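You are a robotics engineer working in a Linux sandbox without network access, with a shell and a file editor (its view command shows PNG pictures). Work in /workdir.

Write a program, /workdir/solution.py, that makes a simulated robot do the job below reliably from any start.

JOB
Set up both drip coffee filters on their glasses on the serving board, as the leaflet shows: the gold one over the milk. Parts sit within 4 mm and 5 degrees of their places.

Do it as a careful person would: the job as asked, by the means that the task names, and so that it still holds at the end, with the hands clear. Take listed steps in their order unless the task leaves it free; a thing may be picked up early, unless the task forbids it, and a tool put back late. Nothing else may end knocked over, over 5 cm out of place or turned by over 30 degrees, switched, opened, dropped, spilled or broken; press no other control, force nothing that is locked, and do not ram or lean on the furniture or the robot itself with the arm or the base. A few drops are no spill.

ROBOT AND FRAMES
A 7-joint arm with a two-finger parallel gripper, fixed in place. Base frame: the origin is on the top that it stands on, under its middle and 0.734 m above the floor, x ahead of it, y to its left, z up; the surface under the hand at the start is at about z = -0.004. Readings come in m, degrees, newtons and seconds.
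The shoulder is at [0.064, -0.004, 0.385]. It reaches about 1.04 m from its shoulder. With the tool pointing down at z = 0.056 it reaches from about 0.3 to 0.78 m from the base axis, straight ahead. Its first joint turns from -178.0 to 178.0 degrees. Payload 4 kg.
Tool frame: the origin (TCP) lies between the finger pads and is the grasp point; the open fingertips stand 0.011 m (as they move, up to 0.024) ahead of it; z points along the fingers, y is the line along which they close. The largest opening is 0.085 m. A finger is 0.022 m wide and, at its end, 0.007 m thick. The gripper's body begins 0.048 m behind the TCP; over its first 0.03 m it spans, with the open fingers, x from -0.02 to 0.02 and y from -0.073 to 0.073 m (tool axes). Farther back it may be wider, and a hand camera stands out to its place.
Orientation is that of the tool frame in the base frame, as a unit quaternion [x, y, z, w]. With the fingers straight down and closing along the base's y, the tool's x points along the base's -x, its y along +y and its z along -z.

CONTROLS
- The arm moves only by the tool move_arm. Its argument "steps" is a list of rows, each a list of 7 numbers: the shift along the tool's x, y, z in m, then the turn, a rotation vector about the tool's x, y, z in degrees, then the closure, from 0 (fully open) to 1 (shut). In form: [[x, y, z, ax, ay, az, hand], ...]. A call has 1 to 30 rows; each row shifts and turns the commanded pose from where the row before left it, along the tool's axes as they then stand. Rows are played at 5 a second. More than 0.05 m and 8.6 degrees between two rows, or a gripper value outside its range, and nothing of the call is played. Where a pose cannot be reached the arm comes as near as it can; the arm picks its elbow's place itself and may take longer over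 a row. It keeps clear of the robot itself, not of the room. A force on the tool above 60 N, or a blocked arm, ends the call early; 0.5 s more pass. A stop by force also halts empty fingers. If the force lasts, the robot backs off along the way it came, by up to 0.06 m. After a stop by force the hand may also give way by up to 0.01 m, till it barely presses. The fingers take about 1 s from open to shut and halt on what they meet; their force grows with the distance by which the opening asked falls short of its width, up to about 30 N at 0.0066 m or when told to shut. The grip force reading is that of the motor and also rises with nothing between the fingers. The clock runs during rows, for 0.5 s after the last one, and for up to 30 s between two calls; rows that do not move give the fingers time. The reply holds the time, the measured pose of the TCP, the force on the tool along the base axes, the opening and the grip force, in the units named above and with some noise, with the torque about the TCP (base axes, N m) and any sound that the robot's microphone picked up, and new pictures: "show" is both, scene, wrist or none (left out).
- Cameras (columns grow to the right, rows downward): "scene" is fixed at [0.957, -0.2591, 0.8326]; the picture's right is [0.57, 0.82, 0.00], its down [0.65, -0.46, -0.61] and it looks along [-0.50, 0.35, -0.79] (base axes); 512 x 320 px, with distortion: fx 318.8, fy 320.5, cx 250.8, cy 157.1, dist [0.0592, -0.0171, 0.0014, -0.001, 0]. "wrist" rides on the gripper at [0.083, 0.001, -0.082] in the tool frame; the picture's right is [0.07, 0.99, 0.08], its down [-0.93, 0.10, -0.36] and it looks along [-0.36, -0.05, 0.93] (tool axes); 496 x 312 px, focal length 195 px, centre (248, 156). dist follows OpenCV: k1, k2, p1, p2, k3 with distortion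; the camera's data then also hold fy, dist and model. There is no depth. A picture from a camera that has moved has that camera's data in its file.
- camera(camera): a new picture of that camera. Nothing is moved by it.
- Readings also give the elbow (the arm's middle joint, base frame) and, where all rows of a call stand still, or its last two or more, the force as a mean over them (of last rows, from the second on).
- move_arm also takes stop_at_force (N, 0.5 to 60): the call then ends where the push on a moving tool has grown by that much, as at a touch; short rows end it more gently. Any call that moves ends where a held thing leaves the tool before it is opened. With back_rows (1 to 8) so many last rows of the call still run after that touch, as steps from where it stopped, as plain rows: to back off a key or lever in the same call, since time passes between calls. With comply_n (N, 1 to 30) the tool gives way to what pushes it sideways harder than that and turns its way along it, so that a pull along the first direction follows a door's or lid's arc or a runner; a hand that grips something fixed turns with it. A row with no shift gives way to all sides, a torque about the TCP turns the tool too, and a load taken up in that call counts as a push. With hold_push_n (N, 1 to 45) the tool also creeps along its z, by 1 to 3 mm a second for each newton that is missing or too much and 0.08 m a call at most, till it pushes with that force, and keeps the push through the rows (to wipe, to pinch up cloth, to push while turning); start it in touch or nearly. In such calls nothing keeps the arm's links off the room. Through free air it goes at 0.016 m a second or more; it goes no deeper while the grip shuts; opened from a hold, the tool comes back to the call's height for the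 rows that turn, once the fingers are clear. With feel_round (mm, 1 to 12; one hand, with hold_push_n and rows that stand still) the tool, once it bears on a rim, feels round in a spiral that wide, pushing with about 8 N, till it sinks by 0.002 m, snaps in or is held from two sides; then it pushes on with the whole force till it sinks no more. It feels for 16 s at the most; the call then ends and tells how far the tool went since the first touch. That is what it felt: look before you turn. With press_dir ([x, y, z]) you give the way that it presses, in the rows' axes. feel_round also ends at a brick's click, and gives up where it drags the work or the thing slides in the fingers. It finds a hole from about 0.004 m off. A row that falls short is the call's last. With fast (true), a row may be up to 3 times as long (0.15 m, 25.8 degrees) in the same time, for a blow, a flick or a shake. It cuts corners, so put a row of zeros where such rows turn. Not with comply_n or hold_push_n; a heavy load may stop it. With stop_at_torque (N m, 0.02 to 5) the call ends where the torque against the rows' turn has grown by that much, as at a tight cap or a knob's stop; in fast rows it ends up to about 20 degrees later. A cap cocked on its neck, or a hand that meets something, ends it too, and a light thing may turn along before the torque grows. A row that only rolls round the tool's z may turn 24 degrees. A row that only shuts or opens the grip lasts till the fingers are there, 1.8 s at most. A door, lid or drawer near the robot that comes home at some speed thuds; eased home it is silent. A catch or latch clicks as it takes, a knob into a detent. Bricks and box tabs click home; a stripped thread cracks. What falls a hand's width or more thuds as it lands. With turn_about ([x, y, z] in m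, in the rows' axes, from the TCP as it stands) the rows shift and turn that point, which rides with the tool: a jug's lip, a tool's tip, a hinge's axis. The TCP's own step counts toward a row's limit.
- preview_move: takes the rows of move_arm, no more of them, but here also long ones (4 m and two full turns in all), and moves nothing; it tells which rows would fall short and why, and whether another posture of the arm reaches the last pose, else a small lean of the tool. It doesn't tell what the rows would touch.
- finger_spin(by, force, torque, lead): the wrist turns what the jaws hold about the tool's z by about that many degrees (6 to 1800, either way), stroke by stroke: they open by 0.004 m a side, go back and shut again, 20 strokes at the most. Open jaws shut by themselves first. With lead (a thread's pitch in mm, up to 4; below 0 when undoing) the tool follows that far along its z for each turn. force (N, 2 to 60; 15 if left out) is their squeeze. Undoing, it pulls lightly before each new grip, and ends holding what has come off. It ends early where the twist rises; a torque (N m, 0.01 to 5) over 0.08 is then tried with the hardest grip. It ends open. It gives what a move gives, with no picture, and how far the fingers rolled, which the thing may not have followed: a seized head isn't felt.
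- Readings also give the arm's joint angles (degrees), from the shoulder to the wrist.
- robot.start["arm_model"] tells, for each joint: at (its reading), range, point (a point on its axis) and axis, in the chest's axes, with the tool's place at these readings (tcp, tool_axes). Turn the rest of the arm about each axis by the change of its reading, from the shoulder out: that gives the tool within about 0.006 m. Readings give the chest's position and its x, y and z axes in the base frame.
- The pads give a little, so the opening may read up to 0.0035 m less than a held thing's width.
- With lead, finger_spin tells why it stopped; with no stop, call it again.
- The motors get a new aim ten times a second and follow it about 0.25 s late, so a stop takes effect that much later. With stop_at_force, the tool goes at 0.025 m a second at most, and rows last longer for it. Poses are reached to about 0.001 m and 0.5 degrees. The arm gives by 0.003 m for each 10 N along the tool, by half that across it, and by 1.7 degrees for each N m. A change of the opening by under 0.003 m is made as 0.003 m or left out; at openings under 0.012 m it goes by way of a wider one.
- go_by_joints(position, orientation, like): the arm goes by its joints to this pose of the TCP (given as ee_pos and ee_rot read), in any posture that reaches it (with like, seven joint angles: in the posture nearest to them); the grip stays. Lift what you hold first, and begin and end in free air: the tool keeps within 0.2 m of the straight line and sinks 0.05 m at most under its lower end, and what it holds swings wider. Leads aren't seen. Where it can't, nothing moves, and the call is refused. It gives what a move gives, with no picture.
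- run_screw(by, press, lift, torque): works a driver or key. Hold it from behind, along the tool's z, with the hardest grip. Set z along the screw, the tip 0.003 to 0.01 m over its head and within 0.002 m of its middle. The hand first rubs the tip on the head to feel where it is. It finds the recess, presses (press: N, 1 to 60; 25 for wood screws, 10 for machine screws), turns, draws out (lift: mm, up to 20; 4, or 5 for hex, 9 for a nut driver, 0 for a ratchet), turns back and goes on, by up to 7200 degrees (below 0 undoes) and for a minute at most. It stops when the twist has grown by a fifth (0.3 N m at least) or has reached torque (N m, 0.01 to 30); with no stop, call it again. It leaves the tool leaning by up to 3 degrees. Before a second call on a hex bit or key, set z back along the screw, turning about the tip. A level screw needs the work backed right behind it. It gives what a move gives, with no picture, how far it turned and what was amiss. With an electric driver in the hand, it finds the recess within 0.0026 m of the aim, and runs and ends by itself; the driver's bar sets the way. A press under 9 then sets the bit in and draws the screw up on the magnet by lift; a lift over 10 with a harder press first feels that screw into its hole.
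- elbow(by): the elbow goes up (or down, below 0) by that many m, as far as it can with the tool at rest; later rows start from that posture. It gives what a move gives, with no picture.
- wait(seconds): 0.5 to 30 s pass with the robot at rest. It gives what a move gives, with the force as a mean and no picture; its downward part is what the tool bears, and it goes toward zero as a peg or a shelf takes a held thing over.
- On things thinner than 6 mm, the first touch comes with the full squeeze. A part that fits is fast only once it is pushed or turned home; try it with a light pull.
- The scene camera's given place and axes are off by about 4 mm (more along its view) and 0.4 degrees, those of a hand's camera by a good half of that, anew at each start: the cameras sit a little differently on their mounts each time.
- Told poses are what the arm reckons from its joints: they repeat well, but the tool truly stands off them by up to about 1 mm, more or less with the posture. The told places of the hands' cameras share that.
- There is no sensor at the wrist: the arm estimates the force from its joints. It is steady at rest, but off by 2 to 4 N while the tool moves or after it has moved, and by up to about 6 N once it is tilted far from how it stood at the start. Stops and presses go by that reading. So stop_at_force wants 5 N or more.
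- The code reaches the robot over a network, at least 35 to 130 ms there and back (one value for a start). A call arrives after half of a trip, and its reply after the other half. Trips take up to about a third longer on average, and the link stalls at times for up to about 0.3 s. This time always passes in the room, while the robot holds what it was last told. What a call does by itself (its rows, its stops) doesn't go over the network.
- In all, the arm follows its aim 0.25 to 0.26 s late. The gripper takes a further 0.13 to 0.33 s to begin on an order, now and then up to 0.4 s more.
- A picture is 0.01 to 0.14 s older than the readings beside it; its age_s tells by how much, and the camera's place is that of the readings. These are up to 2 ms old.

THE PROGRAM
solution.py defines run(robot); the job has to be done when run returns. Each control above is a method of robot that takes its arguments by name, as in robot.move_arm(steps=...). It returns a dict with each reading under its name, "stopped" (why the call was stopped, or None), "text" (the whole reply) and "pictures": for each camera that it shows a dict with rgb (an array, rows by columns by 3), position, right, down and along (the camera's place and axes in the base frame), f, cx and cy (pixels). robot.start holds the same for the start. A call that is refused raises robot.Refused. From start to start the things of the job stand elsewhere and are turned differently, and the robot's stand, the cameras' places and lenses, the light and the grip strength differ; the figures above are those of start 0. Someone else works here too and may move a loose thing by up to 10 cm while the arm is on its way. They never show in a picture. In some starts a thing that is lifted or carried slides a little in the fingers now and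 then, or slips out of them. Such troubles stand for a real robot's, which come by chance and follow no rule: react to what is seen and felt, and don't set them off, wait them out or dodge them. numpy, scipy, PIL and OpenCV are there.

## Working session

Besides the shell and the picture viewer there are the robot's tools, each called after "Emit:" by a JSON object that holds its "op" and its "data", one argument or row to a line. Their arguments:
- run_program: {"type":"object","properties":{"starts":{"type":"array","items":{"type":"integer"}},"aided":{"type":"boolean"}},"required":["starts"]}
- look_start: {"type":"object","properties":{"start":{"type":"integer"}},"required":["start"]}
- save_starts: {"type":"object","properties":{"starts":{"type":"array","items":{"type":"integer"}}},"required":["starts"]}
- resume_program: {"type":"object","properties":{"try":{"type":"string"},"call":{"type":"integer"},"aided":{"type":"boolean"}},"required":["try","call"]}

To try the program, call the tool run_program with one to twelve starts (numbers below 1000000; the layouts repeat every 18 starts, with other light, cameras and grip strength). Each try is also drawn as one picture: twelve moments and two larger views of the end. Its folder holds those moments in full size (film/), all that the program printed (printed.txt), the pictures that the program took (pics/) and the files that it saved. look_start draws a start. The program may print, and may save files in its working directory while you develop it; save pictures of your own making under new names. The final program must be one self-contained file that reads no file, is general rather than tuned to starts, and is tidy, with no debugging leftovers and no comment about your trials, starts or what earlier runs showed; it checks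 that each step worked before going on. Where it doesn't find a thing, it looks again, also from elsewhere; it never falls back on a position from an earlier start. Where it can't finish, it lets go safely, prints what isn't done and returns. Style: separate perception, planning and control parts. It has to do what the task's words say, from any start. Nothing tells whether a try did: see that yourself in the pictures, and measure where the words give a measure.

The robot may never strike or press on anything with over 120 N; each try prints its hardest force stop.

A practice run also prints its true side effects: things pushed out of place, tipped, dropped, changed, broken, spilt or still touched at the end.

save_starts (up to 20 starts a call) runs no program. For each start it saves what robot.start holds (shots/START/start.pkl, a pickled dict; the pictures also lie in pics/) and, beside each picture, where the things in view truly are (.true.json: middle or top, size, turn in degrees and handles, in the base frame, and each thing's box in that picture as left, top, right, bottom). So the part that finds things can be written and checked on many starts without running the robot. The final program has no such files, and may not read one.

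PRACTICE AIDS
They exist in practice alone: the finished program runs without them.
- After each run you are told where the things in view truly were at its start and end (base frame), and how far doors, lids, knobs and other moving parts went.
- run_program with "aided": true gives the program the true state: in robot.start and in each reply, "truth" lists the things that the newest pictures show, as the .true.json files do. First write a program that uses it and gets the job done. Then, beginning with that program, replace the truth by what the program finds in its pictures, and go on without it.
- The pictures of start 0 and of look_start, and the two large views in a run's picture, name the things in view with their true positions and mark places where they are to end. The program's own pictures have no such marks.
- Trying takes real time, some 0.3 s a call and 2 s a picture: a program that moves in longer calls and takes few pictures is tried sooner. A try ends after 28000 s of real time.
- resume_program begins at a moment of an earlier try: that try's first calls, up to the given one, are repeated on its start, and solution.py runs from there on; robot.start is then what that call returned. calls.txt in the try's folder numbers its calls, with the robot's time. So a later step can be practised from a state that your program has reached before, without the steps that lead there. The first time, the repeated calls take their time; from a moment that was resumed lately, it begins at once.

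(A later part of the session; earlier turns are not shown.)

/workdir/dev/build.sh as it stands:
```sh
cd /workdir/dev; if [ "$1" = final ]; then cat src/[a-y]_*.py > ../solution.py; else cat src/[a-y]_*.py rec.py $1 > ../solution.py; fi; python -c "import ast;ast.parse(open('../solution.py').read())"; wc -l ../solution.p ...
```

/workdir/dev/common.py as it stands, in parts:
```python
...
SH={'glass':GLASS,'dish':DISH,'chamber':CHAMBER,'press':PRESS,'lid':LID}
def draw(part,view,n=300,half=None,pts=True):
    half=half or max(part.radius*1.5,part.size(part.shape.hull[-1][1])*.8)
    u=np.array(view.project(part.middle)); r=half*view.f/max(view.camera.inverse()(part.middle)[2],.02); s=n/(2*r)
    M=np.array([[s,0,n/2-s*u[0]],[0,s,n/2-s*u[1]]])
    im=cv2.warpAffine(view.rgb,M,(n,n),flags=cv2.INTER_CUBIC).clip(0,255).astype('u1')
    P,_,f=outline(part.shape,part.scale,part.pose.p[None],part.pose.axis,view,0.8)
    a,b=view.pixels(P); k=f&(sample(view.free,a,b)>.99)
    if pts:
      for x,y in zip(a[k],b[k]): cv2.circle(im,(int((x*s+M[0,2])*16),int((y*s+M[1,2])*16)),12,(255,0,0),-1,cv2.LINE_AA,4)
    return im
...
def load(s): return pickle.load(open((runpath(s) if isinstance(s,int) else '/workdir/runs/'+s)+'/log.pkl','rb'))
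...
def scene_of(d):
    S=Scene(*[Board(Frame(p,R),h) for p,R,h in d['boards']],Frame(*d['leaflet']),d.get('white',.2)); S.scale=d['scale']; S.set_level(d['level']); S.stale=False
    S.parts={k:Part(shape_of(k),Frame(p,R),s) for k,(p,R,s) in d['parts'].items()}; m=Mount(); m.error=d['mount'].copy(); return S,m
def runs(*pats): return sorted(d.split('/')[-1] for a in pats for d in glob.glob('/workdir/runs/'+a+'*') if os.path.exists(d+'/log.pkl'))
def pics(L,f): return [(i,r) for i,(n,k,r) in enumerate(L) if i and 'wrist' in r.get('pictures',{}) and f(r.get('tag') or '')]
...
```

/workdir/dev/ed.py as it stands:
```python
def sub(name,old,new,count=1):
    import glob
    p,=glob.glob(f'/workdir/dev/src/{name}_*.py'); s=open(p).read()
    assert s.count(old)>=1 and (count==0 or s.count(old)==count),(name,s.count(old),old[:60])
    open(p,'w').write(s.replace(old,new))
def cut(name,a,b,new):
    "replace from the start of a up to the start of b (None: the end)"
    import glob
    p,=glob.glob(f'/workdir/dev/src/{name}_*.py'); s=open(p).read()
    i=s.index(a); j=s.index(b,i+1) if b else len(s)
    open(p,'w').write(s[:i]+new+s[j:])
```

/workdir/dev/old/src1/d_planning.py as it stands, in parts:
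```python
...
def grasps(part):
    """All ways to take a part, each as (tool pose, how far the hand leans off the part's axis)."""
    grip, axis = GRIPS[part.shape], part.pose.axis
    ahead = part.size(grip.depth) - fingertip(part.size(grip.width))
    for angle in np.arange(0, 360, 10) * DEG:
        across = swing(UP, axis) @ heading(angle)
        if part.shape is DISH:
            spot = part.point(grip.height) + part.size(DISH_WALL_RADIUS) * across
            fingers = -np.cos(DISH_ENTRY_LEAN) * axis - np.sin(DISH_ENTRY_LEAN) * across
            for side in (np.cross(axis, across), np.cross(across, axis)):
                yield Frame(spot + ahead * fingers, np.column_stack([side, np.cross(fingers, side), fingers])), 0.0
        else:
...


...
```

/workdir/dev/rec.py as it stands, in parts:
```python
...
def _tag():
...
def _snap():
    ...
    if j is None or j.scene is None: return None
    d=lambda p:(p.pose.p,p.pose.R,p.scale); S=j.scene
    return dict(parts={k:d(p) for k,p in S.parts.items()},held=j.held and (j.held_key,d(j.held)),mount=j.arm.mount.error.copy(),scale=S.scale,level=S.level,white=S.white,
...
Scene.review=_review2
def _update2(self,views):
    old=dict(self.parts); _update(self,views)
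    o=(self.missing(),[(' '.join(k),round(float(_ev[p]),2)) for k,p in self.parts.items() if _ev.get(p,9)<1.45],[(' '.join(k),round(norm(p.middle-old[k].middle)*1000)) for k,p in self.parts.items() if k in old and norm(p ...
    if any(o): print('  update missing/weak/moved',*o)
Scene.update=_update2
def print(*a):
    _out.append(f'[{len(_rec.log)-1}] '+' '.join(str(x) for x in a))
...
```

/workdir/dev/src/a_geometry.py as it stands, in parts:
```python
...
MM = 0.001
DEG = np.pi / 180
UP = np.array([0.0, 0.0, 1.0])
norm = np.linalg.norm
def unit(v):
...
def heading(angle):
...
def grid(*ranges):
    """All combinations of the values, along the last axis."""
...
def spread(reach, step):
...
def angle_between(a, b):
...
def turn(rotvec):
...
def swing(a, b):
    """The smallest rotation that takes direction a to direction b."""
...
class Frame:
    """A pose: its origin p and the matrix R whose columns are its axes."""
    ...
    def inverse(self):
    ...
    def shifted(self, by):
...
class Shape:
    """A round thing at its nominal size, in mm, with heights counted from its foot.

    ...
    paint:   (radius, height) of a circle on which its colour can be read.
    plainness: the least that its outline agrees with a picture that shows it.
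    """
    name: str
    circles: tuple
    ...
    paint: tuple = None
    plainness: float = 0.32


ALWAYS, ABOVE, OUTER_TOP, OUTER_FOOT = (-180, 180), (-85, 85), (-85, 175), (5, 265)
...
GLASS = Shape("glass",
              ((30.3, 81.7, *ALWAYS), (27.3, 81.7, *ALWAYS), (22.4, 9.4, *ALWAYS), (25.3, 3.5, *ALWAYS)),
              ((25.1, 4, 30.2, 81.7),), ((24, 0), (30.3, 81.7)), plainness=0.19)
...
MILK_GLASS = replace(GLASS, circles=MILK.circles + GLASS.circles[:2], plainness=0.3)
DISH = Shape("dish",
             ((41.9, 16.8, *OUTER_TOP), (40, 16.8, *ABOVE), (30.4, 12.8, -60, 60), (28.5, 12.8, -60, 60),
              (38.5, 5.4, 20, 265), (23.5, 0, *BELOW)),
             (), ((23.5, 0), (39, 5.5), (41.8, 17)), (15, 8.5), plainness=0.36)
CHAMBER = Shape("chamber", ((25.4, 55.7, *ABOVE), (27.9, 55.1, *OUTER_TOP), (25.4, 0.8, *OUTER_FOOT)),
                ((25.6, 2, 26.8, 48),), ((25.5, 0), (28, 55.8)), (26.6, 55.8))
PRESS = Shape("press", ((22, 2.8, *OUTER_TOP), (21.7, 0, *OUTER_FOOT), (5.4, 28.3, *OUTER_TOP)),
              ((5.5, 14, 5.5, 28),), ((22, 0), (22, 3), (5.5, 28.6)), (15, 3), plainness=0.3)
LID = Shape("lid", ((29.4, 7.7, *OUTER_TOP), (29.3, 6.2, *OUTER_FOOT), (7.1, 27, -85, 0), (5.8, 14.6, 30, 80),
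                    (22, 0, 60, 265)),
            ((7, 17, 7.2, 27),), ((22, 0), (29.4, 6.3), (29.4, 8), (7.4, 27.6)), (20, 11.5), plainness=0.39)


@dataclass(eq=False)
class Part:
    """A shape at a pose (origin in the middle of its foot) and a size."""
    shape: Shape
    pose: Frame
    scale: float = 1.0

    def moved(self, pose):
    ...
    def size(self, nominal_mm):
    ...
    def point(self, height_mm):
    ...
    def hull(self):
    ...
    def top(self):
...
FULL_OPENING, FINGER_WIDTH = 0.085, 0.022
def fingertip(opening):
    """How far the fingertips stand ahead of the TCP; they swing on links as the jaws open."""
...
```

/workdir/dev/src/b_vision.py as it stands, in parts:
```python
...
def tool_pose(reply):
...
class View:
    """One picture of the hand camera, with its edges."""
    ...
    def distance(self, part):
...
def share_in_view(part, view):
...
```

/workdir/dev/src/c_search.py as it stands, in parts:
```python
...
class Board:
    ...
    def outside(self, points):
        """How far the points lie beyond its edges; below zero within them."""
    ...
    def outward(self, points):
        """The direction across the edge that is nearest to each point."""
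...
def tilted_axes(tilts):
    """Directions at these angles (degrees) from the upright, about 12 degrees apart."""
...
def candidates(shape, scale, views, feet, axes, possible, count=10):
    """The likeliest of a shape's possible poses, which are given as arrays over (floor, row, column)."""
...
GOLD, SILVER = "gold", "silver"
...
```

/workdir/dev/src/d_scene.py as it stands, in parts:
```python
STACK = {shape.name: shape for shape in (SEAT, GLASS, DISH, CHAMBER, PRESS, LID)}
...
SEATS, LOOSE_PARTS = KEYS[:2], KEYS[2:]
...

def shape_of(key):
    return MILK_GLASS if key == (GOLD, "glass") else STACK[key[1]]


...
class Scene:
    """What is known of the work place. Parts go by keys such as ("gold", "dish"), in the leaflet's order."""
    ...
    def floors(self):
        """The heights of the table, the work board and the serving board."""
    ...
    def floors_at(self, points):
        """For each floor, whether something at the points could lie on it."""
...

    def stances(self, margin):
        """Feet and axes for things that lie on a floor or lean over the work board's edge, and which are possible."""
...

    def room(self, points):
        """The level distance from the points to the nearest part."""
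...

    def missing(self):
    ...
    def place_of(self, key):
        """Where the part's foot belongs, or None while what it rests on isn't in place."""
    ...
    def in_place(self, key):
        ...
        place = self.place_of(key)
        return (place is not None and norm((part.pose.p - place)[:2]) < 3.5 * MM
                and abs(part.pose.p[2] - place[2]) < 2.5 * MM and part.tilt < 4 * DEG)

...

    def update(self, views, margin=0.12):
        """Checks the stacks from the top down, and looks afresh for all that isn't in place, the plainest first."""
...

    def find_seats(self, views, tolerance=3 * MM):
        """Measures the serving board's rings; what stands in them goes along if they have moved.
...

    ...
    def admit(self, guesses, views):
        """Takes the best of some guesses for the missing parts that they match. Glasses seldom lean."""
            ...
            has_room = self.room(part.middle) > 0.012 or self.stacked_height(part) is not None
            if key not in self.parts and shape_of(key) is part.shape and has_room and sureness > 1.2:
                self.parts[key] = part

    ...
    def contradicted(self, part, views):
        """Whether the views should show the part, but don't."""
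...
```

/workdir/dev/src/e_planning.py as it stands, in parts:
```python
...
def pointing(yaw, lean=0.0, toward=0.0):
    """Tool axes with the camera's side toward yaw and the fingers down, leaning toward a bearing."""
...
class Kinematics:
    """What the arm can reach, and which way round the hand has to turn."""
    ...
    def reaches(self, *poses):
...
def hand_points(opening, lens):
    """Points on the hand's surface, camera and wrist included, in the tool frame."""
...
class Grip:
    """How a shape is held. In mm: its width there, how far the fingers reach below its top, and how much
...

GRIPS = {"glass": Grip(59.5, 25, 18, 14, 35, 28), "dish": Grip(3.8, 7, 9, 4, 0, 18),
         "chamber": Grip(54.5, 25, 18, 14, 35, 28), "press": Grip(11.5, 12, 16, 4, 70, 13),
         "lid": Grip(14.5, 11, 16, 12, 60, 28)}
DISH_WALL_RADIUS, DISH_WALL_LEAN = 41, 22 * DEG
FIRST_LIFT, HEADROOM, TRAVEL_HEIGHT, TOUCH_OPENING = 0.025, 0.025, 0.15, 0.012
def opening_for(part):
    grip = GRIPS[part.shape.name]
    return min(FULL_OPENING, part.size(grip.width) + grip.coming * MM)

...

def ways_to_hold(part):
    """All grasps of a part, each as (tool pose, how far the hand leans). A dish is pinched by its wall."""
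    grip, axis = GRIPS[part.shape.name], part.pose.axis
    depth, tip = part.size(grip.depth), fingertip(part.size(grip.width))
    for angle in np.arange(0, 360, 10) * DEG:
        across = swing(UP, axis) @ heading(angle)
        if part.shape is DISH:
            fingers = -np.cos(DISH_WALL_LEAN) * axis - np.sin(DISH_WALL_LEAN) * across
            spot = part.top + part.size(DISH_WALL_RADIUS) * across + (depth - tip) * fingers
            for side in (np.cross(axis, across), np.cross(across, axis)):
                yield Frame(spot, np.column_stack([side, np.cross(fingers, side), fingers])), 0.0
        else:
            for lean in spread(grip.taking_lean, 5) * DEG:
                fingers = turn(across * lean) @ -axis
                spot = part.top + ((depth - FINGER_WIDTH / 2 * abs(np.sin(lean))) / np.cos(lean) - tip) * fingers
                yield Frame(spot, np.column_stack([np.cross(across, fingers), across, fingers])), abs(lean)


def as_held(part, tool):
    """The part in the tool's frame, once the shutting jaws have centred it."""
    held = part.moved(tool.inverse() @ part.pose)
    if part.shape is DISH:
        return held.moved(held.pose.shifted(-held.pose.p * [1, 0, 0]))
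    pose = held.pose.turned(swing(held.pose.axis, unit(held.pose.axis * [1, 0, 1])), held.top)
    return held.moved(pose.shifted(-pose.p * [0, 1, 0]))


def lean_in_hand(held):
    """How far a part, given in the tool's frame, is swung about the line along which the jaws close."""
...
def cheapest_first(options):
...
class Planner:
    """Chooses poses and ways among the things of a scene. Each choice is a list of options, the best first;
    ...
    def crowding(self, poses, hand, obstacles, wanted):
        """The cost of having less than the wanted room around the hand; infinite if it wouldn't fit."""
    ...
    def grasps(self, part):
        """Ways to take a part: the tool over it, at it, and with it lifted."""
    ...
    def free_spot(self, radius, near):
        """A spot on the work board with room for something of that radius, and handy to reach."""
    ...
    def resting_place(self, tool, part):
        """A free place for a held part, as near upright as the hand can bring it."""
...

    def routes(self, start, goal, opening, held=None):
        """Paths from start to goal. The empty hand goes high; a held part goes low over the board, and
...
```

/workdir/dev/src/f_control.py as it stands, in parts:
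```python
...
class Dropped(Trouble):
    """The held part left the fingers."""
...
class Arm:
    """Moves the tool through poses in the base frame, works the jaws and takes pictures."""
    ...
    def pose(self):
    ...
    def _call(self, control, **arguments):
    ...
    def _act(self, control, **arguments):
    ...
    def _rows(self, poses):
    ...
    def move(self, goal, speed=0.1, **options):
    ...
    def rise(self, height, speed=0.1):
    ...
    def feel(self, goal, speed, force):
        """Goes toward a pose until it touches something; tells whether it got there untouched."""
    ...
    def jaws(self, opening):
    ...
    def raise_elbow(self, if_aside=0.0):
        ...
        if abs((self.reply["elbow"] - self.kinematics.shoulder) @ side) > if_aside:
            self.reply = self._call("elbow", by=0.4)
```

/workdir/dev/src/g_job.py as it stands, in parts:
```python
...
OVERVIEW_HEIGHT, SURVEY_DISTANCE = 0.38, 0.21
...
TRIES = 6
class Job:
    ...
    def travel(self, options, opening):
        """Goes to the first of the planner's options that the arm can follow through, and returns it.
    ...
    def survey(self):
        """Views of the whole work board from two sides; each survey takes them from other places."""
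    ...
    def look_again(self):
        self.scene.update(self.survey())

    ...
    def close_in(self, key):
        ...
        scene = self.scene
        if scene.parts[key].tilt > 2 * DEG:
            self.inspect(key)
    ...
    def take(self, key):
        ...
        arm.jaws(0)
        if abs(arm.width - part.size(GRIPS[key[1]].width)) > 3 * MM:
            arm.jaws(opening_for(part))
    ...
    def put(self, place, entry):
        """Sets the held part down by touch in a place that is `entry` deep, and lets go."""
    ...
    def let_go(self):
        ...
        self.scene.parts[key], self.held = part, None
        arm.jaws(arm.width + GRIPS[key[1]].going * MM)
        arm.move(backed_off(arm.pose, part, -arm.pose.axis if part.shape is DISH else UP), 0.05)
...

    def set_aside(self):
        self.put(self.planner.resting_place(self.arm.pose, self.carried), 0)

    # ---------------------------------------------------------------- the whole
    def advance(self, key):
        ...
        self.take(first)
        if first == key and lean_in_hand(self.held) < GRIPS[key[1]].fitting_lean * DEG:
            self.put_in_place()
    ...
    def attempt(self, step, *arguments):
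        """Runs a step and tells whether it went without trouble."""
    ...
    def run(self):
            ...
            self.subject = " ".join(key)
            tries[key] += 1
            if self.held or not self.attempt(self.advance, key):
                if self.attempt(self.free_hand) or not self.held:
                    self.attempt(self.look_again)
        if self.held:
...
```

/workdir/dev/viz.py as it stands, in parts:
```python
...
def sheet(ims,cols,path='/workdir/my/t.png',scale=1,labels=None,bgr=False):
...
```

View /workdir/my/t.png

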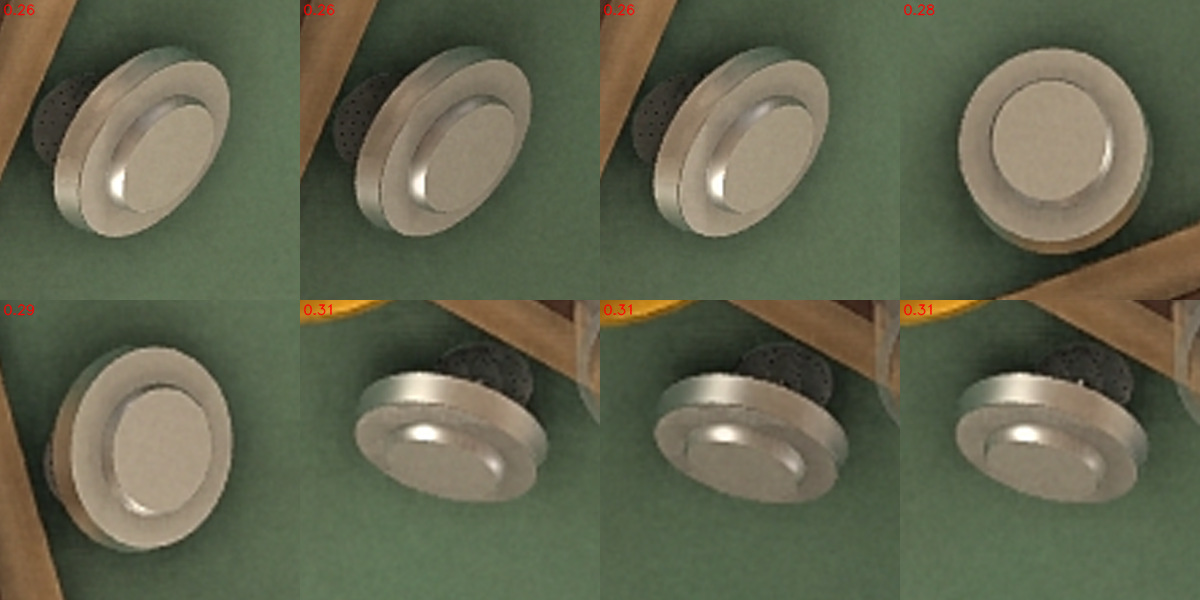

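```bash
cd /workdir/dev; cp -r src old/src_016; python - <<'EOF'
from ed import *
import re,glob
# ---- shapes
sub('a','''    plainness: the least that its outline agrees with a picture that shows it.
''','''    plainness: the least that its outline agrees with a picture that shows it.
    lie:     the degrees by which it leans when it rests on a level top.
''')
sub('a',"    plainness: float = 0.32\n","    plainness: float = 0.32\n    lie: float = 0\n")
sub('a',"""(20, 11.5), plainness=0.39)
""","""(20, 11.5), plainness=0.39)
UPTURNED_DISH = Shape("dish",
                      ((38.5, 11.4, *OUTER_TOP), (23.5, 16.8, *OUTER_TOP), (41.9, 0, -5, 85), (23.7, 11.4, 10, 85)),
                      (), ((41.8, 0.5), (39, 11.4), (23.5, 16.8)), (31, 11.4), plainness=0.38)
UPTURNED_LID = Shape("lid",
                     ((29.3, 21.4, *OUTER_TOP), (22, 27.6, *OUTER_TOP), (29.4, 19.9, *OUTER_FOOT), (22, 21.4, 10, 85)),
                     (), ((7.4, 0), (29.4, 19.6), (29.4, 21.3), (22, 27.6)), (26, 21.4), plainness=0.38, lie=41)
UPTURNED = UPTURNED_DISH, UPTURNED_LID
""")
# ---- scene
sub('d','''def shape_of(key):
    return MILK_GLASS if key == (GOLD, "glass") else STACK[key[1]]
''','''def shapes_of(key):
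    """What a part can look like."""
    shapes = [MILK_GLASS] if key == (GOLD, "glass") else [*STACK.values(), *UPTURNED]
    return [shape for shape in shapes if shape.name == key[1]]
''')
cut('d',"    def stances(self","    def room(self",'''    def stances(self, shape, margin=0.12):
        """Feet and axes for a shape that lies on a floor or leans over the work board's edge, and which
        of them are possible."""
        spots = self.spots(margin)
        on = self.floors_at(spots) & (self.room(spots) > 0.012)
        propped = shape.hull[0][0] * MM * self.scale * np.sin(shape.lie * DEG)
        ways = [(z + propped, axis + 0 * spots, where)
                for z, where in zip(self.floors, on) for axis in tilted_axes([shape.lie])]
        ways.append((self.floors[:2].mean(), unit(UP + 0.3 * self.work_board.outward(spots)), on[0] & on[1]))
        heights, axes, possible = map(np.array, zip(*ways))
        return np.array([spots + (z - self.level) * UP for z in heights]), axes, possible

''')
sub('d',"""        return (place is not None and norm((part.pose.p - place)[:2]) < 3.5 * MM
""","""        return (place is not None and part.shape not in UPTURNED and norm((part.pose.p - place)[:2]) < 3.5 * MM
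""")
cut('d',"    def update(self","    def find_seats",'''    def update(self, views, upturned=()):
        """Checks the stacks from the top down, and looks afresh for all that isn't in place, the plainest first."""
        self.find_seats(views)
        guesses = [self.parts.pop(key) for key in reversed(LOOSE_PARTS)
                   if key in self.parts and (not self.in_place(key) or self.contradicted(self.parts[key], views))]
        guesses += [Part(shape, Frame(self.place_of(key)), self.scale)
                    for key in self.missing() if self.place_of(key) is not None for shape in shapes_of(key)]
        for group in ([CHAMBER], [DISH, LID, *upturned], [PRESS], [MILK_GLASS], [GLASS]):
            shapes = [shape for shape in group if any(shape in shapes_of(key) for key in self.missing())]
            found = [part for shape in shapes for part in candidates(shape, self.scale, views, *self.stances(shape))]
            self.admit([guess for guess in guesses if guess.shape in shapes] + found, views)
        self.stale = False

''')
sub('d',"shape_of(key) is part.shape","part.shape in shapes_of(key)")
# ---- planning
for p in glob.glob('src/[eg]_*.py'):
    s=open(p).read().replace("GRIPS[part.shape.name]","GRIPS[part.shape]").replace("GRIPS[key[1]].width","GRIPS[part.shape].width").replace("GRIPS[key[1]].going","GRIPS[part.shape].going").replace("GRIPS[key[1]].fitting","GRIPS[self.held.shape].fitting"); open(p,'w').write(s)
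cut('e','GRIPS = {',"DISH_WALL_RADIUS, DISH",'''GRIPS = {GLASS: Grip(59.5, 25, 18, 14, 35, 28), MILK_GLASS: Grip(59.5, 25, 18, 14, 35, 28),
         DISH: Grip(3.8, 7, 9, 4, 0, 18), CHAMBER: Grip(54.5, 25, 18, 14, 35, 28),
         PRESS: Grip(11.5, 12, 16, 4, 70, 13), LID: Grip(14.5, 11, 16, 12, 60, 28),
         UPTURNED_DISH: Grip(47, 5.2, 10, 8, 60, 0), UPTURNED_LID: Grip(44, 5.5, 10, 8, 65, 0)}
''')
cut('e',"def ways_to_hold","def as_held",'''def ways_to_hold(part):
    """All grasps of a part, each as (tool pose, how far the hand leans more than it should).

    A dish is pinched by its wall. An upturned part is taken slantwise by its collar, with the fingers'
    corners, so that it can be swung over.
    """
    grip, axis = GRIPS[part.shape], part.pose.axis
    depth, tip = part.size(grip.depth), fingertip(part.size(grip.width))
    for angle in np.arange(0, 360, 10) * DEG:
        across = swing(UP, axis) @ heading(angle)
        if part.shape is DISH:
            fingers = -np.cos(DISH_WALL_LEAN) * axis - np.sin(DISH_WALL_LEAN) * across
            spot = part.top + part.size(DISH_WALL_RADIUS) * across + (depth - tip) * fingers
            for side in (np.cross(axis, across), np.cross(across, axis)):
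                yield Frame(spot, np.column_stack([side, np.cross(fingers, side), fingers])), 0.0
            continue
        for lean in spread(grip.taking_lean, 5) * DEG:
            fingers = turn(across * lean) @ -axis
            axes = np.column_stack([np.cross(across, fingers), across, fingers])
            if part.shape not in UPTURNED:
                reach = (depth - FINGER_WIDTH / 2 * abs(np.sin(lean))) / np.cos(lean)
                yield Frame(part.top + (reach - tip) * fingers, axes), abs(lean)
            elif abs(lean) > (grip.taking_lean - 26) * DEG:
                corner = axes @ [-np.sign(axes[:, 0] @ axis) * FINGER_WIDTH / 2, 0, tip]
                yield Frame(part.top - depth * axis - corner, axes), 0.3 * (grip.taking_lean * DEG - abs(lean))


''')
sub('e',"    def routes(self",'''    def tippings(self, tool, held):
        """Ways to stand an upturned part on its edge so that it falls the right way up: the tool over a free
        spot, with the part touching it, and drawn back."""
        hand, obstacles, options = hand_points(opening_for(held), self.lens), self.obstacles(), []
        spot = self.free_spot(held.radius + 0.02, tool.p)
        for toward, side, lean in grid(range(0, 360, 15), (0, 180), range(40, 71, 5)).reshape(-1, 3) * DEG:
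            axes = pointing(toward + side, lean, toward)
            part = held.moved(Frame(np.zeros(3), axes) @ held.pose)
            down = Frame(spot + part.radius * heading(toward) - min(part.hull, key=lambda point: point[2]), axes)
            poses = [down.shifted(2 * HEADROOM * UP), down, down.shifted(0.03 * UP - 0.07 * heading(toward))]
            if part.tilt > 95 * DEG and self.kinematics.reaches(*poses):
                overhang = max(0, self.scene.work_board.outside(poses[-1]([0, 0, -0.15])))
                cost = 2 * abs(part.tilt - 120 * DEG) + 5 * overhang + 0.3 * self.kinematics.roll(down) ** 2
                options.append((cost + self.crowding(poses, hand, obstacles, 0.03), poses))
        return cheapest_first(options)

    def routes(self''')
# ---- control
sub('f','''            self.reply = self._call("elbow", by=0.4)
''','''            self.reply = self._call("elbow", by=0.4)

    def unflip_wrist(self, height):
        """Turns the wrist back at a safe height if it has flipped over."""
        if abs(self.reply["joint angles"][4]) > 90 and self.reply["joint angles"][5] < 0:
            self.rise(height - self.pose.p[2])
            base, shoulder, _, elbow, _, bend, roll = self.reply["joint angles"]
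            self._act("go_by_joints", position=self.reply["ee_pos"], orientation=self.reply["ee_rot"],
                      like=[base, shoulder, 0, elbow, 0, -bend, roll % 360 - 180])
''')
# ---- job
sub('g',"self.scene.update(self.survey())","self.scene.update(self.survey(), UPTURNED)")
sub('g',"if scene.parts[key].tilt > 2 * DEG:","if scene.parts[key].tilt > 2 * DEG or scene.parts[key].shape in UPTURNED:")
sub('g','''    def set_aside(self):
        self.put(self.planner.resting_place(self.arm.pose, self.carried), 0)
''','''    def tip_over(self):
        """Stands the upturned part on its edge, and lets it down on its other side as the fingers draw back."""
        arm, grip = self.arm, GRIPS[self.held.shape]
        _, down, away = self.travel(self.planner.tippings(arm.pose, self.held), 0)
        arm.feel(down, 0.015, 6)
        self.held, self.scene.stale = None, True
        arm.jaws(arm.width + grip.going * MM)
        arm.move(away, 0.03)

    def set_aside(self):
        if self.held.shape in UPTURNED:
            self.tip_over()
        else:
            self.put(self.planner.resting_place(self.arm.pose, self.carried), 0)
''')
sub('g',"""            tries[key] += 1
""","""            tries[key] += 1
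            if not self.held:
                self.attempt(self.arm.unflip_wrist, OVERVIEW_HEIGHT)
""")
# dev tools
s=open('rec.py').read().replace("d=lambda p:(p.pose.p,p.pose.R,p.scale)","d=lambda p:(p.pose.p,p.pose.R,p.scale*(-1 if p.shape in UPTURNED else 1))")
s=s.replace("    if any(o): print('  update missing/weak/moved',*o)","    if any(o): print('  update missing/weak/moved',*o)\n    for k,p in self.parts.items():\n        if old and len(old)>2 and k not in old or p.shape in UPTURNED: print('  found',*k,'UPTURNED'*(p.shape in UPTURNED),round(p.tilt/DEG),round((p.pose.p[2]-self.level)*1000),round(float(_ev.get(p,0)),2))")
s=s.replace("def _update2(self,views):\n    old=dict(self.parts); _update(self,views)","def _update2(self,*a):\n    old=dict(self.parts); _update(self,*a)")
open('rec.py','w').write(s)
s=open('common.py').read().replace("Part(shape_of(k),Frame(p,R),s)","Part(shapes_of(k)[int(s<0)],Frame(p,R),abs(s))").replace("def draw(","def shape_of(k): return shapes_of(k)[0]\ndef draw(")
open('common.py','w').write(s)
EOF
cat > stage.py <<'EOF'


# ---- dev only: lets go of dishes and lids in mid-carry, to exercise the recovery ----
_play0=Arm._play; _dropped=Counter(); _rng=[None]; TRIES=8
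def _play2(self,poses,show="none",**o):
    j=_job[0]
    if _rng[0] is None: _rng[0]=np.random.default_rng(int(self.robot.start['pictures']['wrist']['rgb'].sum()))
    if j and j.held and j.held.shape in(DISH,LID) and not o and len(poses)>8 and '/put/travel' in _tag() and _dropped[j.held_key]<1:
        _dropped[j.held_key]+=1; n=int(_rng[0].uniform(.3,.95)*len(poses))
        poses=poses+[poses[-1]]*3
        if n>24: _play0(self,poses[:n-20]); poses=poses[n-20:]; n=20
        rows=self._rows(poses[:n+4]); self.opening=self.width+.008
        for r in rows[max(n-3,0):]: r[6]=float(1-self.opening/FULL_OPENING)
        self._act("move_arm",steps=rows,show='none'); raise Dropped('staged')
    _play0(self,poses,show,**o)
Arm._play=_play2
EOF
sh build.sh stage.py
cat > t1.py <<'EOF'
from common import *
L=load('016_start54'); S,m=scene_of(L[199][2]['snap']); V=[View(r,m) for i,r in pics(L,lambda t:t=='look_again/survey')[:12]]
rec=[]; om=Scene.measured
def measured(self,g,v): r=om(self,g,v); rec.append(r); return r
Scene.measured=measured
t=time.time(); S.update(V,UPTURNED); print(time.time()-t,S.missing())
for sh in (DISH,LID,*UPTURNED): print(sh.name,[(round(float(e),2),round(p.tilt/DEG),(p.middle*1000).round().tolist()) for p,e,_ in sorted(rec,key=lambda r:-r[1]) if p.shape is sh][:3])
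p=S.parts['silver','dish']; K=Kinematics(L[0][2]); lens=tool_pose(L[0][2]).inverse()(L[0][2]['pictures']['wrist']['position']); P=Planner(S,K,lens)
G=P.grasps(p); g=G[0][1]; print(len(G),angle_between(g.axis,-UP)/DEG,angle_between(g.axis,-p.pose.axis)/DEG,g.R[2,0])
h=as_held(S.parts.pop(('silver','dish')),g); T=P.tippings(g,h); d=T[0][1]; print(len(T),d.p,d.axis,d.R[2,0],h.moved(d@h.pose).tilt/DEG)
V=sorted([v for v in V if share_in_view(p,v)>.9],key=lambda v:v.distance(p))[:4]
sheet([draw(p,v) for v in V],4)
EOF
ulimit -v 3500000; timeout 500 python t1.py
```

```text
1691 ../solution.py
29.79366397857666 [('silver', 'press')]
dish [(1.13, 1, [233.0, 232.0, 10.0]), (1.01, 21, [531.0, -55.0, 10.0]), (0.96, 3, [720.0, 158.0, 11.0])]
lid [(2.14, 0, [233.0, 232.0, 22.0]), (2.14, 0, [233.0, 232.0, 22.0]), (2.03, 0, [720.0, 159.0, 21.0])]
dish [(1.88, 20, [530.0, -55.0, 18.0]), (0.7, 4, [722.0, 152.0, 8.0]), (0.59, 0, [227.0, 227.0, 5.0])]
lid [(1.06, 48, [118.0, 42.0, 1.0]), (0.89, 21, [236.0, 230.0, 8.0]), (0.86, 48, [123.0, 2.0, -2.0])]
91 44.732478856004136 59.99999999999999 -0.6781705530863662
39 [0.665 0.059 0.042] [ 0.433  0.75  -0.5  ] 0.8660254037844386 119.99999999999999
```

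Emit:
{"op": "run_program", "data": {
  "starts": [58,59,60,61,62,63],
  "aided": true
}}

```text
start 58: the program ran to its end; ended at 1185 s after 547 calls; force stops 0; side effects: none; picture: runs/018_start58/film.png
truly, at the start (base frame, m): milk glass middle [0.509, 0.188, 0.044], turned -26.0 degrees; gold filter dish middle [0.219, 0.07, 0.014], turned -63.0 degrees; gold filter chamber middle [0.419, 0.216, 0.032], turned 32.0 degrees; gold filter press middle [0.607, 0.089, 0.019], turned 24.0 degrees; gold filter lid middle [0.173, 0.282, 0.013], turned 136.0 degrees; plain glass middle [0.574, 0.224, 0.044], turned -92.0 degrees; silver filter dish middle [0.712, 0.047, 0.014], turned -66.0 degrees; silver filter chamber middle [0.338, 0.241, 0.032], turned 5.0 degrees; silver filter press middle [0.308, 0.059, 0.019], turned 100.0 degrees; silver filter lid middle [0.701, 0.165, 0.019], turned 19.0 degrees; serving board middle [0.451, 0.094, 0.014], turned -2.0 degrees; coffee work board middle [0.452, 0.132, 0.0], turned -2.0 degrees; leaflet middle [0.491, 0.406, 0.127], turned -3.0 degrees
truly, at the end (base frame, m): milk glass middle [0.397, 0.097, 0.053], turned -27.0 degrees; gold filter dish middle [0.305, 0.08, 0.027], turned -27.0 degrees; gold filter chamber middle [0.419, 0.216, 0.032], turned 32.0 degrees; gold filter press middle [0.607, 0.089, 0.019], turned 24.0 degrees; gold filter lid middle [0.172, 0.282, 0.013], turned 136.0 degrees; plain glass middle [0.504, 0.092, 0.053], turned -92.0 degrees; silver filter dish middle [0.712, 0.047, 0.014], turned -66.0 degrees; silver filter chamber middle [0.338, 0.241, 0.032], turned 5.0 degrees; silver filter press middle [0.307, 0.059, 0.019], turned 100.0 degrees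; silver filter lid middle [0.701, 0.165, 0.019], turned 19.0 degrees; serving board middle [0.451, 0.094, 0.014], turned -2.0 degrees; coffee work board middle [0.452, 0.132, 0.0], turned -2.0 degrees; leaflet middle [0.491, 0.406, 0.127], turned -3.0 degrees
  update missing/weak/moved [('silver', 'press')] [] []
[219]   found gold dish UPTURNED 20 13 1.71
[232]   LOST gold dish close_in 0.83
[232] gold dish: something is not where it should be
[271]   update missing/weak/moved [('silver', 'press')] [] []
[271]   found gold dish UPTURNED 20 13 1.83
[284]   LOST gold dish close_in 0.82
[284] gold dish: something is not where it should be
[324]   update missing/weak/moved [('silver', 'press')] [] []
[324]   found gold dish UPTURNED 20 13 1.81
[337]   LOST gold dish close_in 0.78
[337] gold dish: something is not where it should be
[377]   update missing/weak/moved [('silver', 'press')] [] []
[377]   found gold dish UPTURNED 20 13 1.73
[390]   meas gold dish close_in [-0.  -1.2  0. ] tilt 20.7 20.2 1.09
[394] gold dish: the jaws didn't shut on it
[433]   update missing/weak/moved [('silver', 'press')] [] []
[433]   found gold dish UPTURNED 20 13 1.85
[446]   meas gold dish close_in [-0.2 -1.   0. ] tilt 20.4 19.8 1.16
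[450] gold dish: the jaws didn't shut on it
[490]   update missing/weak/moved [('silver', 'press')] [] []
[490]   found gold dish UPTURNED 20 13 1.83
[503]   meas gold dish close_in [ 0. -1.  0.] tilt 20.3 19.7 1.1
[507] gold dish: the jaws didn't shut on it
[546]   update missing/weak/moved [('silver', 'press')] [] [('gold lid', 5)]
[546]   found gold dish UPTURNED 20 13 1.73
[547] Not done. Not in place: gold dish, silver dish, gold chamber, silver chamber, gold press, silver press, gold lid, silver lid
[547] cpu 363

start 59: the program ran to its end; ended at 1082 s after 506 calls; force stops 0; side effects: none; picture: runs/018_start59/film.png
truly, at the start (base frame, m): milk glass middle [0.505, 0.145, 0.046], turned 38.0 degrees; gold filter dish middle [0.758, 0.176, 0.013], turned -67.0 degrees; gold filter chamber middle [0.426, 0.12, 0.032], turned -162.0 degrees; gold filter press middle [0.473, -0.1, 0.019], turned 126.0 degrees; gold filter lid middle [0.301, -0.003, 0.018], turned -174.0 degrees; plain glass middle [0.588, 0.206, 0.046], turned -17.0 degrees; silver filter dish middle [0.401, -0.134, 0.013], turned 132.0 degrees; silver filter chamber middle [0.366, 0.034, 0.032], turned -98.0 degrees; silver filter press middle [0.741, 0.045, 0.007], turned -138.0 degrees; silver filter lid middle [0.663, 0.291, 0.018], turned -106.0 degrees; serving board middle [0.563, 0.038, 0.013], turned 43.0 degrees; coffee work board middle [0.536, 0.066, -0.002], turned 43.0 degrees
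truly, at the end (base frame, m): milk glass middle [0.521, -0.001, 0.055], turned 38.0 degrees; gold filter dish middle [0.52, -0.001, 0.099], turned -8.0 degrees; gold filter chamber middle [0.426, 0.12, 0.032], turned -162.0 degrees; gold filter press middle [0.473, -0.1, 0.019], turned 126.0 degrees; gold filter lid middle [0.301, -0.003, 0.018], turned -174.0 degrees; plain glass middle [0.603, 0.076, 0.055], turned -17.0 degrees; silver filter dish middle [0.531, 0.003, 0.111], turned 163.0 degrees; silver filter chamber middle [0.366, 0.034, 0.032], turned -98.0 degrees; silver filter press middle [0.741, 0.045, 0.007], turned -138.0 degrees; silver filter lid middle [0.663, 0.291, 0.018], turned -106.0 degrees; serving board middle [0.563, 0.038, 0.013], turned 43.0 degrees; coffee work board middle [0.536, 0.066, -0.002], turned 43.0 degrees; leaflet middle [0.345, 0.262, 0.125], turned 46.0 degrees
[117] gold dish: staged
[157]   found gold dish  0 -12 1.99
[194] silver dish: staged
[233]   update missing/weak/moved [('silver', 'dish')] [] []
[233] silver dish: it was not found
[273]   update missing/weak/moved [('silver', 'dish')] [] []
[273] silver dish: it was not found
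[311]   update missing/weak/moved [('silver', 'dish')] [] []
[311] silver dish: it was not found
[351]   update missing/weak/moved [('silver', 'dish')] [] []
[351] silver dish: it was not found
[391]   update missing/weak/moved [('silver', 'dish')] [] []
[391] silver dish: it was not found
[429]   update missing/weak/moved [('silver', 'dish')] [] []
[429] silver dish: it was not found
[467]   update missing/weak/moved [('silver', 'dish')] [] []
[467] silver dish: it was not found
[505]   update missing/weak/moved [('silver', 'dish')] [] []
[506] Not done. Not in place: silver dish, gold chamber, silver chamber, gold press, silver press, gold lid, silver lid
[506] cpu 383

start 60: the program ran to its end; ended at 1621 s after 816 calls; force stops 0; side effects: phin lid silver was dropped, not set down; picture: runs/018_start60/film.png
truly, at the start (base frame, m): milk glass middle [0.371, -0.33, 0.053], turned 104.0 degrees; gold filter dish middle [0.173, -0.17, 0.019], turned 67.0 degrees; gold filter chamber middle [0.559, -0.297, 0.04], turned 38.0 degrees; gold filter press middle [0.253, -0.206, 0.026], turned 156.0 degrees; gold filter lid middle [0.712, -0.313, 0.021], turned -96.0 degrees; plain glass middle [0.288, -0.355, 0.053], turned -112.0 degrees; silver filter dish middle [0.644, -0.148, 0.019], turned 132.0 degrees; silver filter chamber middle [0.463, -0.31, 0.04], turned -2.0 degrees; silver filter press middle [0.562, -0.156, 0.026], turned -153.0 degrees; silver filter lid middle [0.178, -0.283, 0.025], turned 160.0 degrees; leaflet middle [0.388, -0.511, 0.132], turned -174.0 degrees; coffee work board middle [0.415, -0.228, 0.005], turned -174.0 degrees; serving board middle [0.411, -0.19, 0.02], turned -174.0 degrees
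truly, at the end (base frame, m): milk glass middle [0.469, -0.185, 0.063], turned 104.0 degrees; gold filter dish middle [0.47, -0.186, 0.108], turned 82.0 degrees; gold filter chamber middle [0.47, -0.186, 0.137], turned 39.0 degrees; gold filter lid middle [0.471, -0.185, 0.175], turned -100.0 degrees; plain glass middle [0.353, -0.198, 0.063], turned -111.0 degrees; silver filter dish middle [0.353, -0.197, 0.108], turned 98.0 degrees; silver filter chamber middle [0.354, -0.197, 0.137], turned -2.0 degrees; silver filter press middle [0.353, -0.196, 0.148], turned -157.0 degrees; silver filter lid middle [0.304, -0.252, 0.033], turned 122.0 degrees; serving board middle [0.411, -0.19, 0.02], turned -174.0 degrees; coffee work board middle [0.415, -0.228, 0.005], turned -174.0 degrees; leaflet middle [0.388, -0.511, 0.132], turned -174.0 degrees
[119] gold dish: staged
[162]   found gold dish  0 -12 1.92
[198] silver dish: staged
[237]   update missing/weak/moved [('silver', 'press')] [] []
[237]   found silver dish  0 0 1.9
[337] silver press: it was not found
[375]   found silver press  0 0 2.05
[419] gold lid: staged
[460]   found gold lid  0 0 2.01
[497] silver lid: staged
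[537]   update missing/weak/moved [('silver', 'lid')] [] []
[537] silver lid: it was not found
[575]   update missing/weak/moved [('silver', 'lid')] [] []
[575] silver lid: it was not found
[615]   update missing/weak/moved [] [('silver lid', 1.24)] []
[615]   found silver lid UPTURNED 51 -20 1.24
[621]   LOST silver lid inspect 0.31
[621] silver lid: something is not where it should be
[659]   update missing/weak/moved [('silver', 'lid')] [] []
[659] silver lid: it was not found
[698]   update missing/weak/moved [('silver', 'lid')] [] []
[698] silver lid: it was not found
[739]   update missing/weak/moved [('silver', 'lid')] [] []
[739] silver lid: it was not found
[777]   update missing/weak/moved [('silver', 'lid')] [] []
[777] silver lid: it was not found
[815]   update missing/weak/moved [('silver', 'lid')] [] []
[816] Not done. Not in place: silver lid
[816] cpu 315

start 61: the program ran to its end; ended at 1033 s after 468 calls; force stops 0; side effects: none; picture: runs/018_start61/film.png
truly, at the start (base frame, m): milk glass middle [0.25, -0.293, 0.046], turned 125.0 degrees; gold filter dish middle [0.145, -0.667, 0.016], turned -170.0 degrees; gold filter chamber middle [0.252, -0.565, 0.034], turned 73.0 degrees; gold filter press middle [0.107, -0.278, 0.022], turned -147.0 degrees; gold filter lid middle [0.315, -0.179, 0.021], turned -90.0 degrees; plain glass middle [0.254, -0.366, 0.046], turned 47.0 degrees; silver filter dish middle [0.146, -0.215, 0.016], turned 70.0 degrees; silver filter chamber middle [0.25, -0.498, 0.034], turned 125.0 degrees; silver filter press middle [0.112, -0.575, 0.022], turned 174.0 degrees; silver filter lid middle [0.235, -0.662, 0.021], turned -93.0 degrees; leaflet middle [0.437, -0.464, 0.129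], turned -91.0 degrees; coffee work board middle [0.186, -0.433, 0.002], turned -93.0 degrees; serving board middle [0.146, -0.431, 0.017], turned -93.0 degrees
truly, at the end (base frame, m): milk glass middle [0.148, -0.378, 0.055], turned 125.0 degrees; gold filter dish middle [0.148, -0.397, 0.101], turned -170.0 degrees; gold filter chamber middle [0.252, -0.565, 0.034], turned 73.0 degrees; gold filter press middle [0.107, -0.278, 0.022], turned -147.0 degrees; gold filter lid middle [0.315, -0.179, 0.021], turned -90.0 degrees; plain glass middle [0.144, -0.483, 0.055], turned 47.0 degrees; silver filter dish middle [0.146, -0.215, 0.016], turned 70.0 degrees; silver filter chamber middle [0.25, -0.498, 0.034], turned 125.0 degrees; silver filter press middle [0.112, -0.575, 0.022], turned 174.0 degrees; silver filter lid middle [0.235, -0.662, 0.021], turned -93.0 degrees; serving board middle [0.146, -0.431, 0.017], turned -93.0 degrees; coffee work board middle [0.186, -0.433, 0.002], turned -93.0 degrees; leaflet middle [0.437, -0.464, 0.129], turned -91.0 degrees
[119] gold dish: staged
[159]   update missing/weak/moved [('gold', 'dish')] [] []
[159] gold dish: it was not found
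[199]   update missing/weak/moved [('gold', 'glass'), ('gold', 'dish')] [] []
[199] gold glass: it was not found
[237]   update missing/weak/moved [('gold', 'glass'), ('gold', 'dish')] [] []
[237] gold glass: it was not found
[276]   update missing/weak/moved [('gold', 'glass'), ('gold', 'dish')] [] []
[276] gold glass: it was not found
[314]   update missing/weak/moved [('gold', 'glass'), ('gold', 'dish')] [] []
[314] gold glass: it was not found
[352]   update missing/weak/moved [('gold', 'glass'), ('gold', 'dish')] [] []
[352] gold glass: it was not found
[390]   update missing/weak/moved [('gold', 'glass'), ('gold', 'dish')] [] []
[390] gold glass: it was not found
[428]   update missing/weak/moved [('gold', 'glass'), ('gold', 'dish')] [] []
[428] gold glass: it was not found
[467]   update missing/weak/moved [('gold', 'glass'), ('gold', 'dish')] [] []
[468] Not done. Not in place: gold glass, gold dish, silver dish, gold chamber, silver chamber, gold press, silver press, gold lid, silver lid
[468] cpu 427

start 62: the program ran to its end; ended at 1130 s after 585 calls; force stops 0; side effects: none; picture: runs/018_start62/film.png
truly, at the start (base frame, m): milk glass middle [0.205, 0.386, 0.051], turned 177.0 degrees; gold filter dish middle [0.359, 0.687, 0.017], turned -40.0 degrees; gold filter chamber middle [0.187, 0.559, 0.037], turned 81.0 degrees; gold filter press middle [0.139, 0.164, 0.019], turned -28.0 degrees; gold filter lid middle [0.227, 0.683, 0.023], turned -98.0 degrees; plain glass middle [0.214, 0.305, 0.051], turned 143.0 degrees; silver filter dish middle [0.346, 0.232, 0.017], turned -141.0 degrees; silver filter chamber middle [0.216, 0.489, 0.037], turned 144.0 degrees; silver filter press middle [0.425, 0.605, 0.018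], turned -145.0 degrees; silver filter lid middle [0.235, 0.231, 0.023], turned 99.0 degrees; leaflet middle [0.004, 0.454, 0.13], turned 87.0 degrees; coffee work board middle [0.278, 0.443, 0.003], turned 91.0 degrees; serving board middle [0.317, 0.443, 0.018], turned 91.0 degrees
truly, at the end (base frame, m): milk glass middle [0.318, 0.385, 0.06], turned 177.0 degrees; gold filter dish middle [0.317, 0.385, 0.104], turned -46.0 degrees; gold filter chamber middle [0.318, 0.385, 0.132], turned 81.0 degrees; gold filter lid middle [0.318, 0.386, 0.169], turned -99.0 degrees; plain glass middle [0.317, 0.5, 0.06], turned 143.0 degrees; silver filter dish middle [0.317, 0.5, 0.104], turned -118.0 degrees; silver filter chamber middle [0.317, 0.5, 0.132], turned 143.0 degrees; silver filter lid middle [0.317, 0.5, 0.169], turned 84.0 degrees; serving board middle [0.317, 0.442, 0.018], turned 91.0 degrees; coffee work board middle [0.278, 0.443, 0.003], turned 91.0 degrees; leaflet middle [0.004, 0.454, 0.13], turned 87.0 degrees
[121] gold dish: staged
[161]   update missing/weak/moved [] [] [('silver press', 28)]
[161]   found gold dish  0 0 1.87
[197] silver dish: staged
[256]   found silver dish  0 0 1.8
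[257] silver dish: out of reach
[351]   meas gold press close_in [-3.3  0.9  0. ] tilt 19.3 20.8 1.74
[377]   meas gold press inspect [ 2.5  0.9 -3.8] tilt 12.3 0.0 2.09
[439] gold lid: staged
[479]   found gold lid  0 0 2.14
[516] silver lid: staged
[555]   found silver lid  0 0 2.24
[585] Both filters are set up on their glasses.
[585] cpu 190

start 63: the program ran to its end; ended at 1994 s after 1048 calls; force stops 0; side effects: none; picture: runs/018_start63/film.png
truly, at the start (base frame, m): milk glass middle [0.587, 0.375, 0.05], turned -106.0 degrees; gold filter dish middle [0.714, 0.2, 0.018], turned -83.0 degrees; gold filter chamber middle [0.506, 0.345, 0.037], turned 80.0 degrees; gold filter press middle [0.318, 0.219, 0.024], turned -111.0 degrees; gold filter lid middle [0.187, 0.344, 0.023], turned 76.0 degrees; plain glass middle [0.398, 0.375, 0.05], turned -175.0 degrees; silver filter dish middle [0.251, 0.18, 0.018], turned 168.0 degrees; silver filter chamber middle [0.298, 0.33, 0.037], turned -166.0 degrees; silver filter press middle [0.57, 0.135, 0.018], turned -174.0 degrees; silver filter lid middle [0.687, 0.326, 0.023], turned 163.0 degrees; leaflet middle [0.454, 0.538, 0.131], turned 4.0 degrees; coffee work board middle [0.466, 0.27, 0.004], turned 5.0 degrees; serving board middle [0.469, 0.232, 0.018], turned 5.0 degrees
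truly, at the end (base frame, m): milk glass middle [0.414, 0.229, 0.058], turned -105.0 degrees; gold filter dish middle [0.414, 0.228, 0.101], turned -75.0 degrees; gold filter chamber middle [0.414, 0.227, 0.127], turned 85.0 degrees; gold filter lid middle [0.415, 0.227, 0.162], turned -38.0 degrees; plain glass middle [0.524, 0.235, 0.058], turned -175.0 degrees; silver filter dish middle [0.525, 0.235, 0.101], turned 175.0 degrees; silver filter chamber middle [0.523, 0.235, 0.128], turned -165.0 degrees; silver filter press middle [0.523, 0.235, 0.138], turned -174.0 degrees; silver filter lid middle [0.222, 0.28, 0.024], turned -68.0 degrees; serving board middle [0.469, 0.232, 0.018], turned 5.0 degrees; coffee work board middle [0.466, 0.27, 0.004], turned 5.0 degrees; leaflet middle [0.454, 0.538, 0.131], turned 4.0 degrees
lver dish: it slipped out of the fingers
[280]   found silver dish  19 -4 1.98
[432] gold lid: staged
[471]   found gold lid  0 0 2.09
[508] silver lid: staged
[547]   found silver lid UPTURNED 40 -8 1.9
[560]   meas silver lid close_in [0.1 0.2 0. ] tilt 39.9 41.9 1.14
[564] silver lid: the jaws didn't shut on it
[604]   found silver lid UPTURNED 41 -8 2.0
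[617]   meas silver lid close_in [0.  0.3 0. ] tilt 40.0 42.0 1.19
[621] silver lid: the jaws didn't shut on it
[660]   found silver lid UPTURNED 41 -7 1.95
[673]   meas silver lid close_in [0.6 0.4 0. ] tilt 40.3 42.2 1.18
[682] silver lid: something is not where it should be
[738]   update missing/weak/moved [] [('silver lid', 1.43)] []
[738]   found silver lid UPTURNED 41 3 1.43
[739] silver lid: out of reach
[764] silver lid: something is not where it should be
[820]   found silver lid UPTURNED 42 4 1.52
[821] silver lid: out of reach
[836]   meas silver lid close_in [-0.5 -0.8  0. ] tilt 41.6 39.9 1.2
[840] silver lid: the jaws didn't shut on it
[896]   found silver lid UPTURNED 42 4 1.52
[897] silver lid: out of reach
[912]   meas silver lid close_in [-0.7 -0.9  0. ] tilt 41.7 40.3 1.25
[916] silver lid: the jaws didn't shut on it
[972]   found silver lid UPTURNED 42 5 1.56
[973] silver lid: out of reach
[988]   meas silver lid close_in [-0.5 -0.7  0. ] tilt 41.7 40.0 1.24
[992] silver lid: the jaws didn't shut on it
[1047]   found silver lid UPTURNED 42 4 1.53
[1048] Not done. Not in place: silver lid
[1048] cpu 360
```

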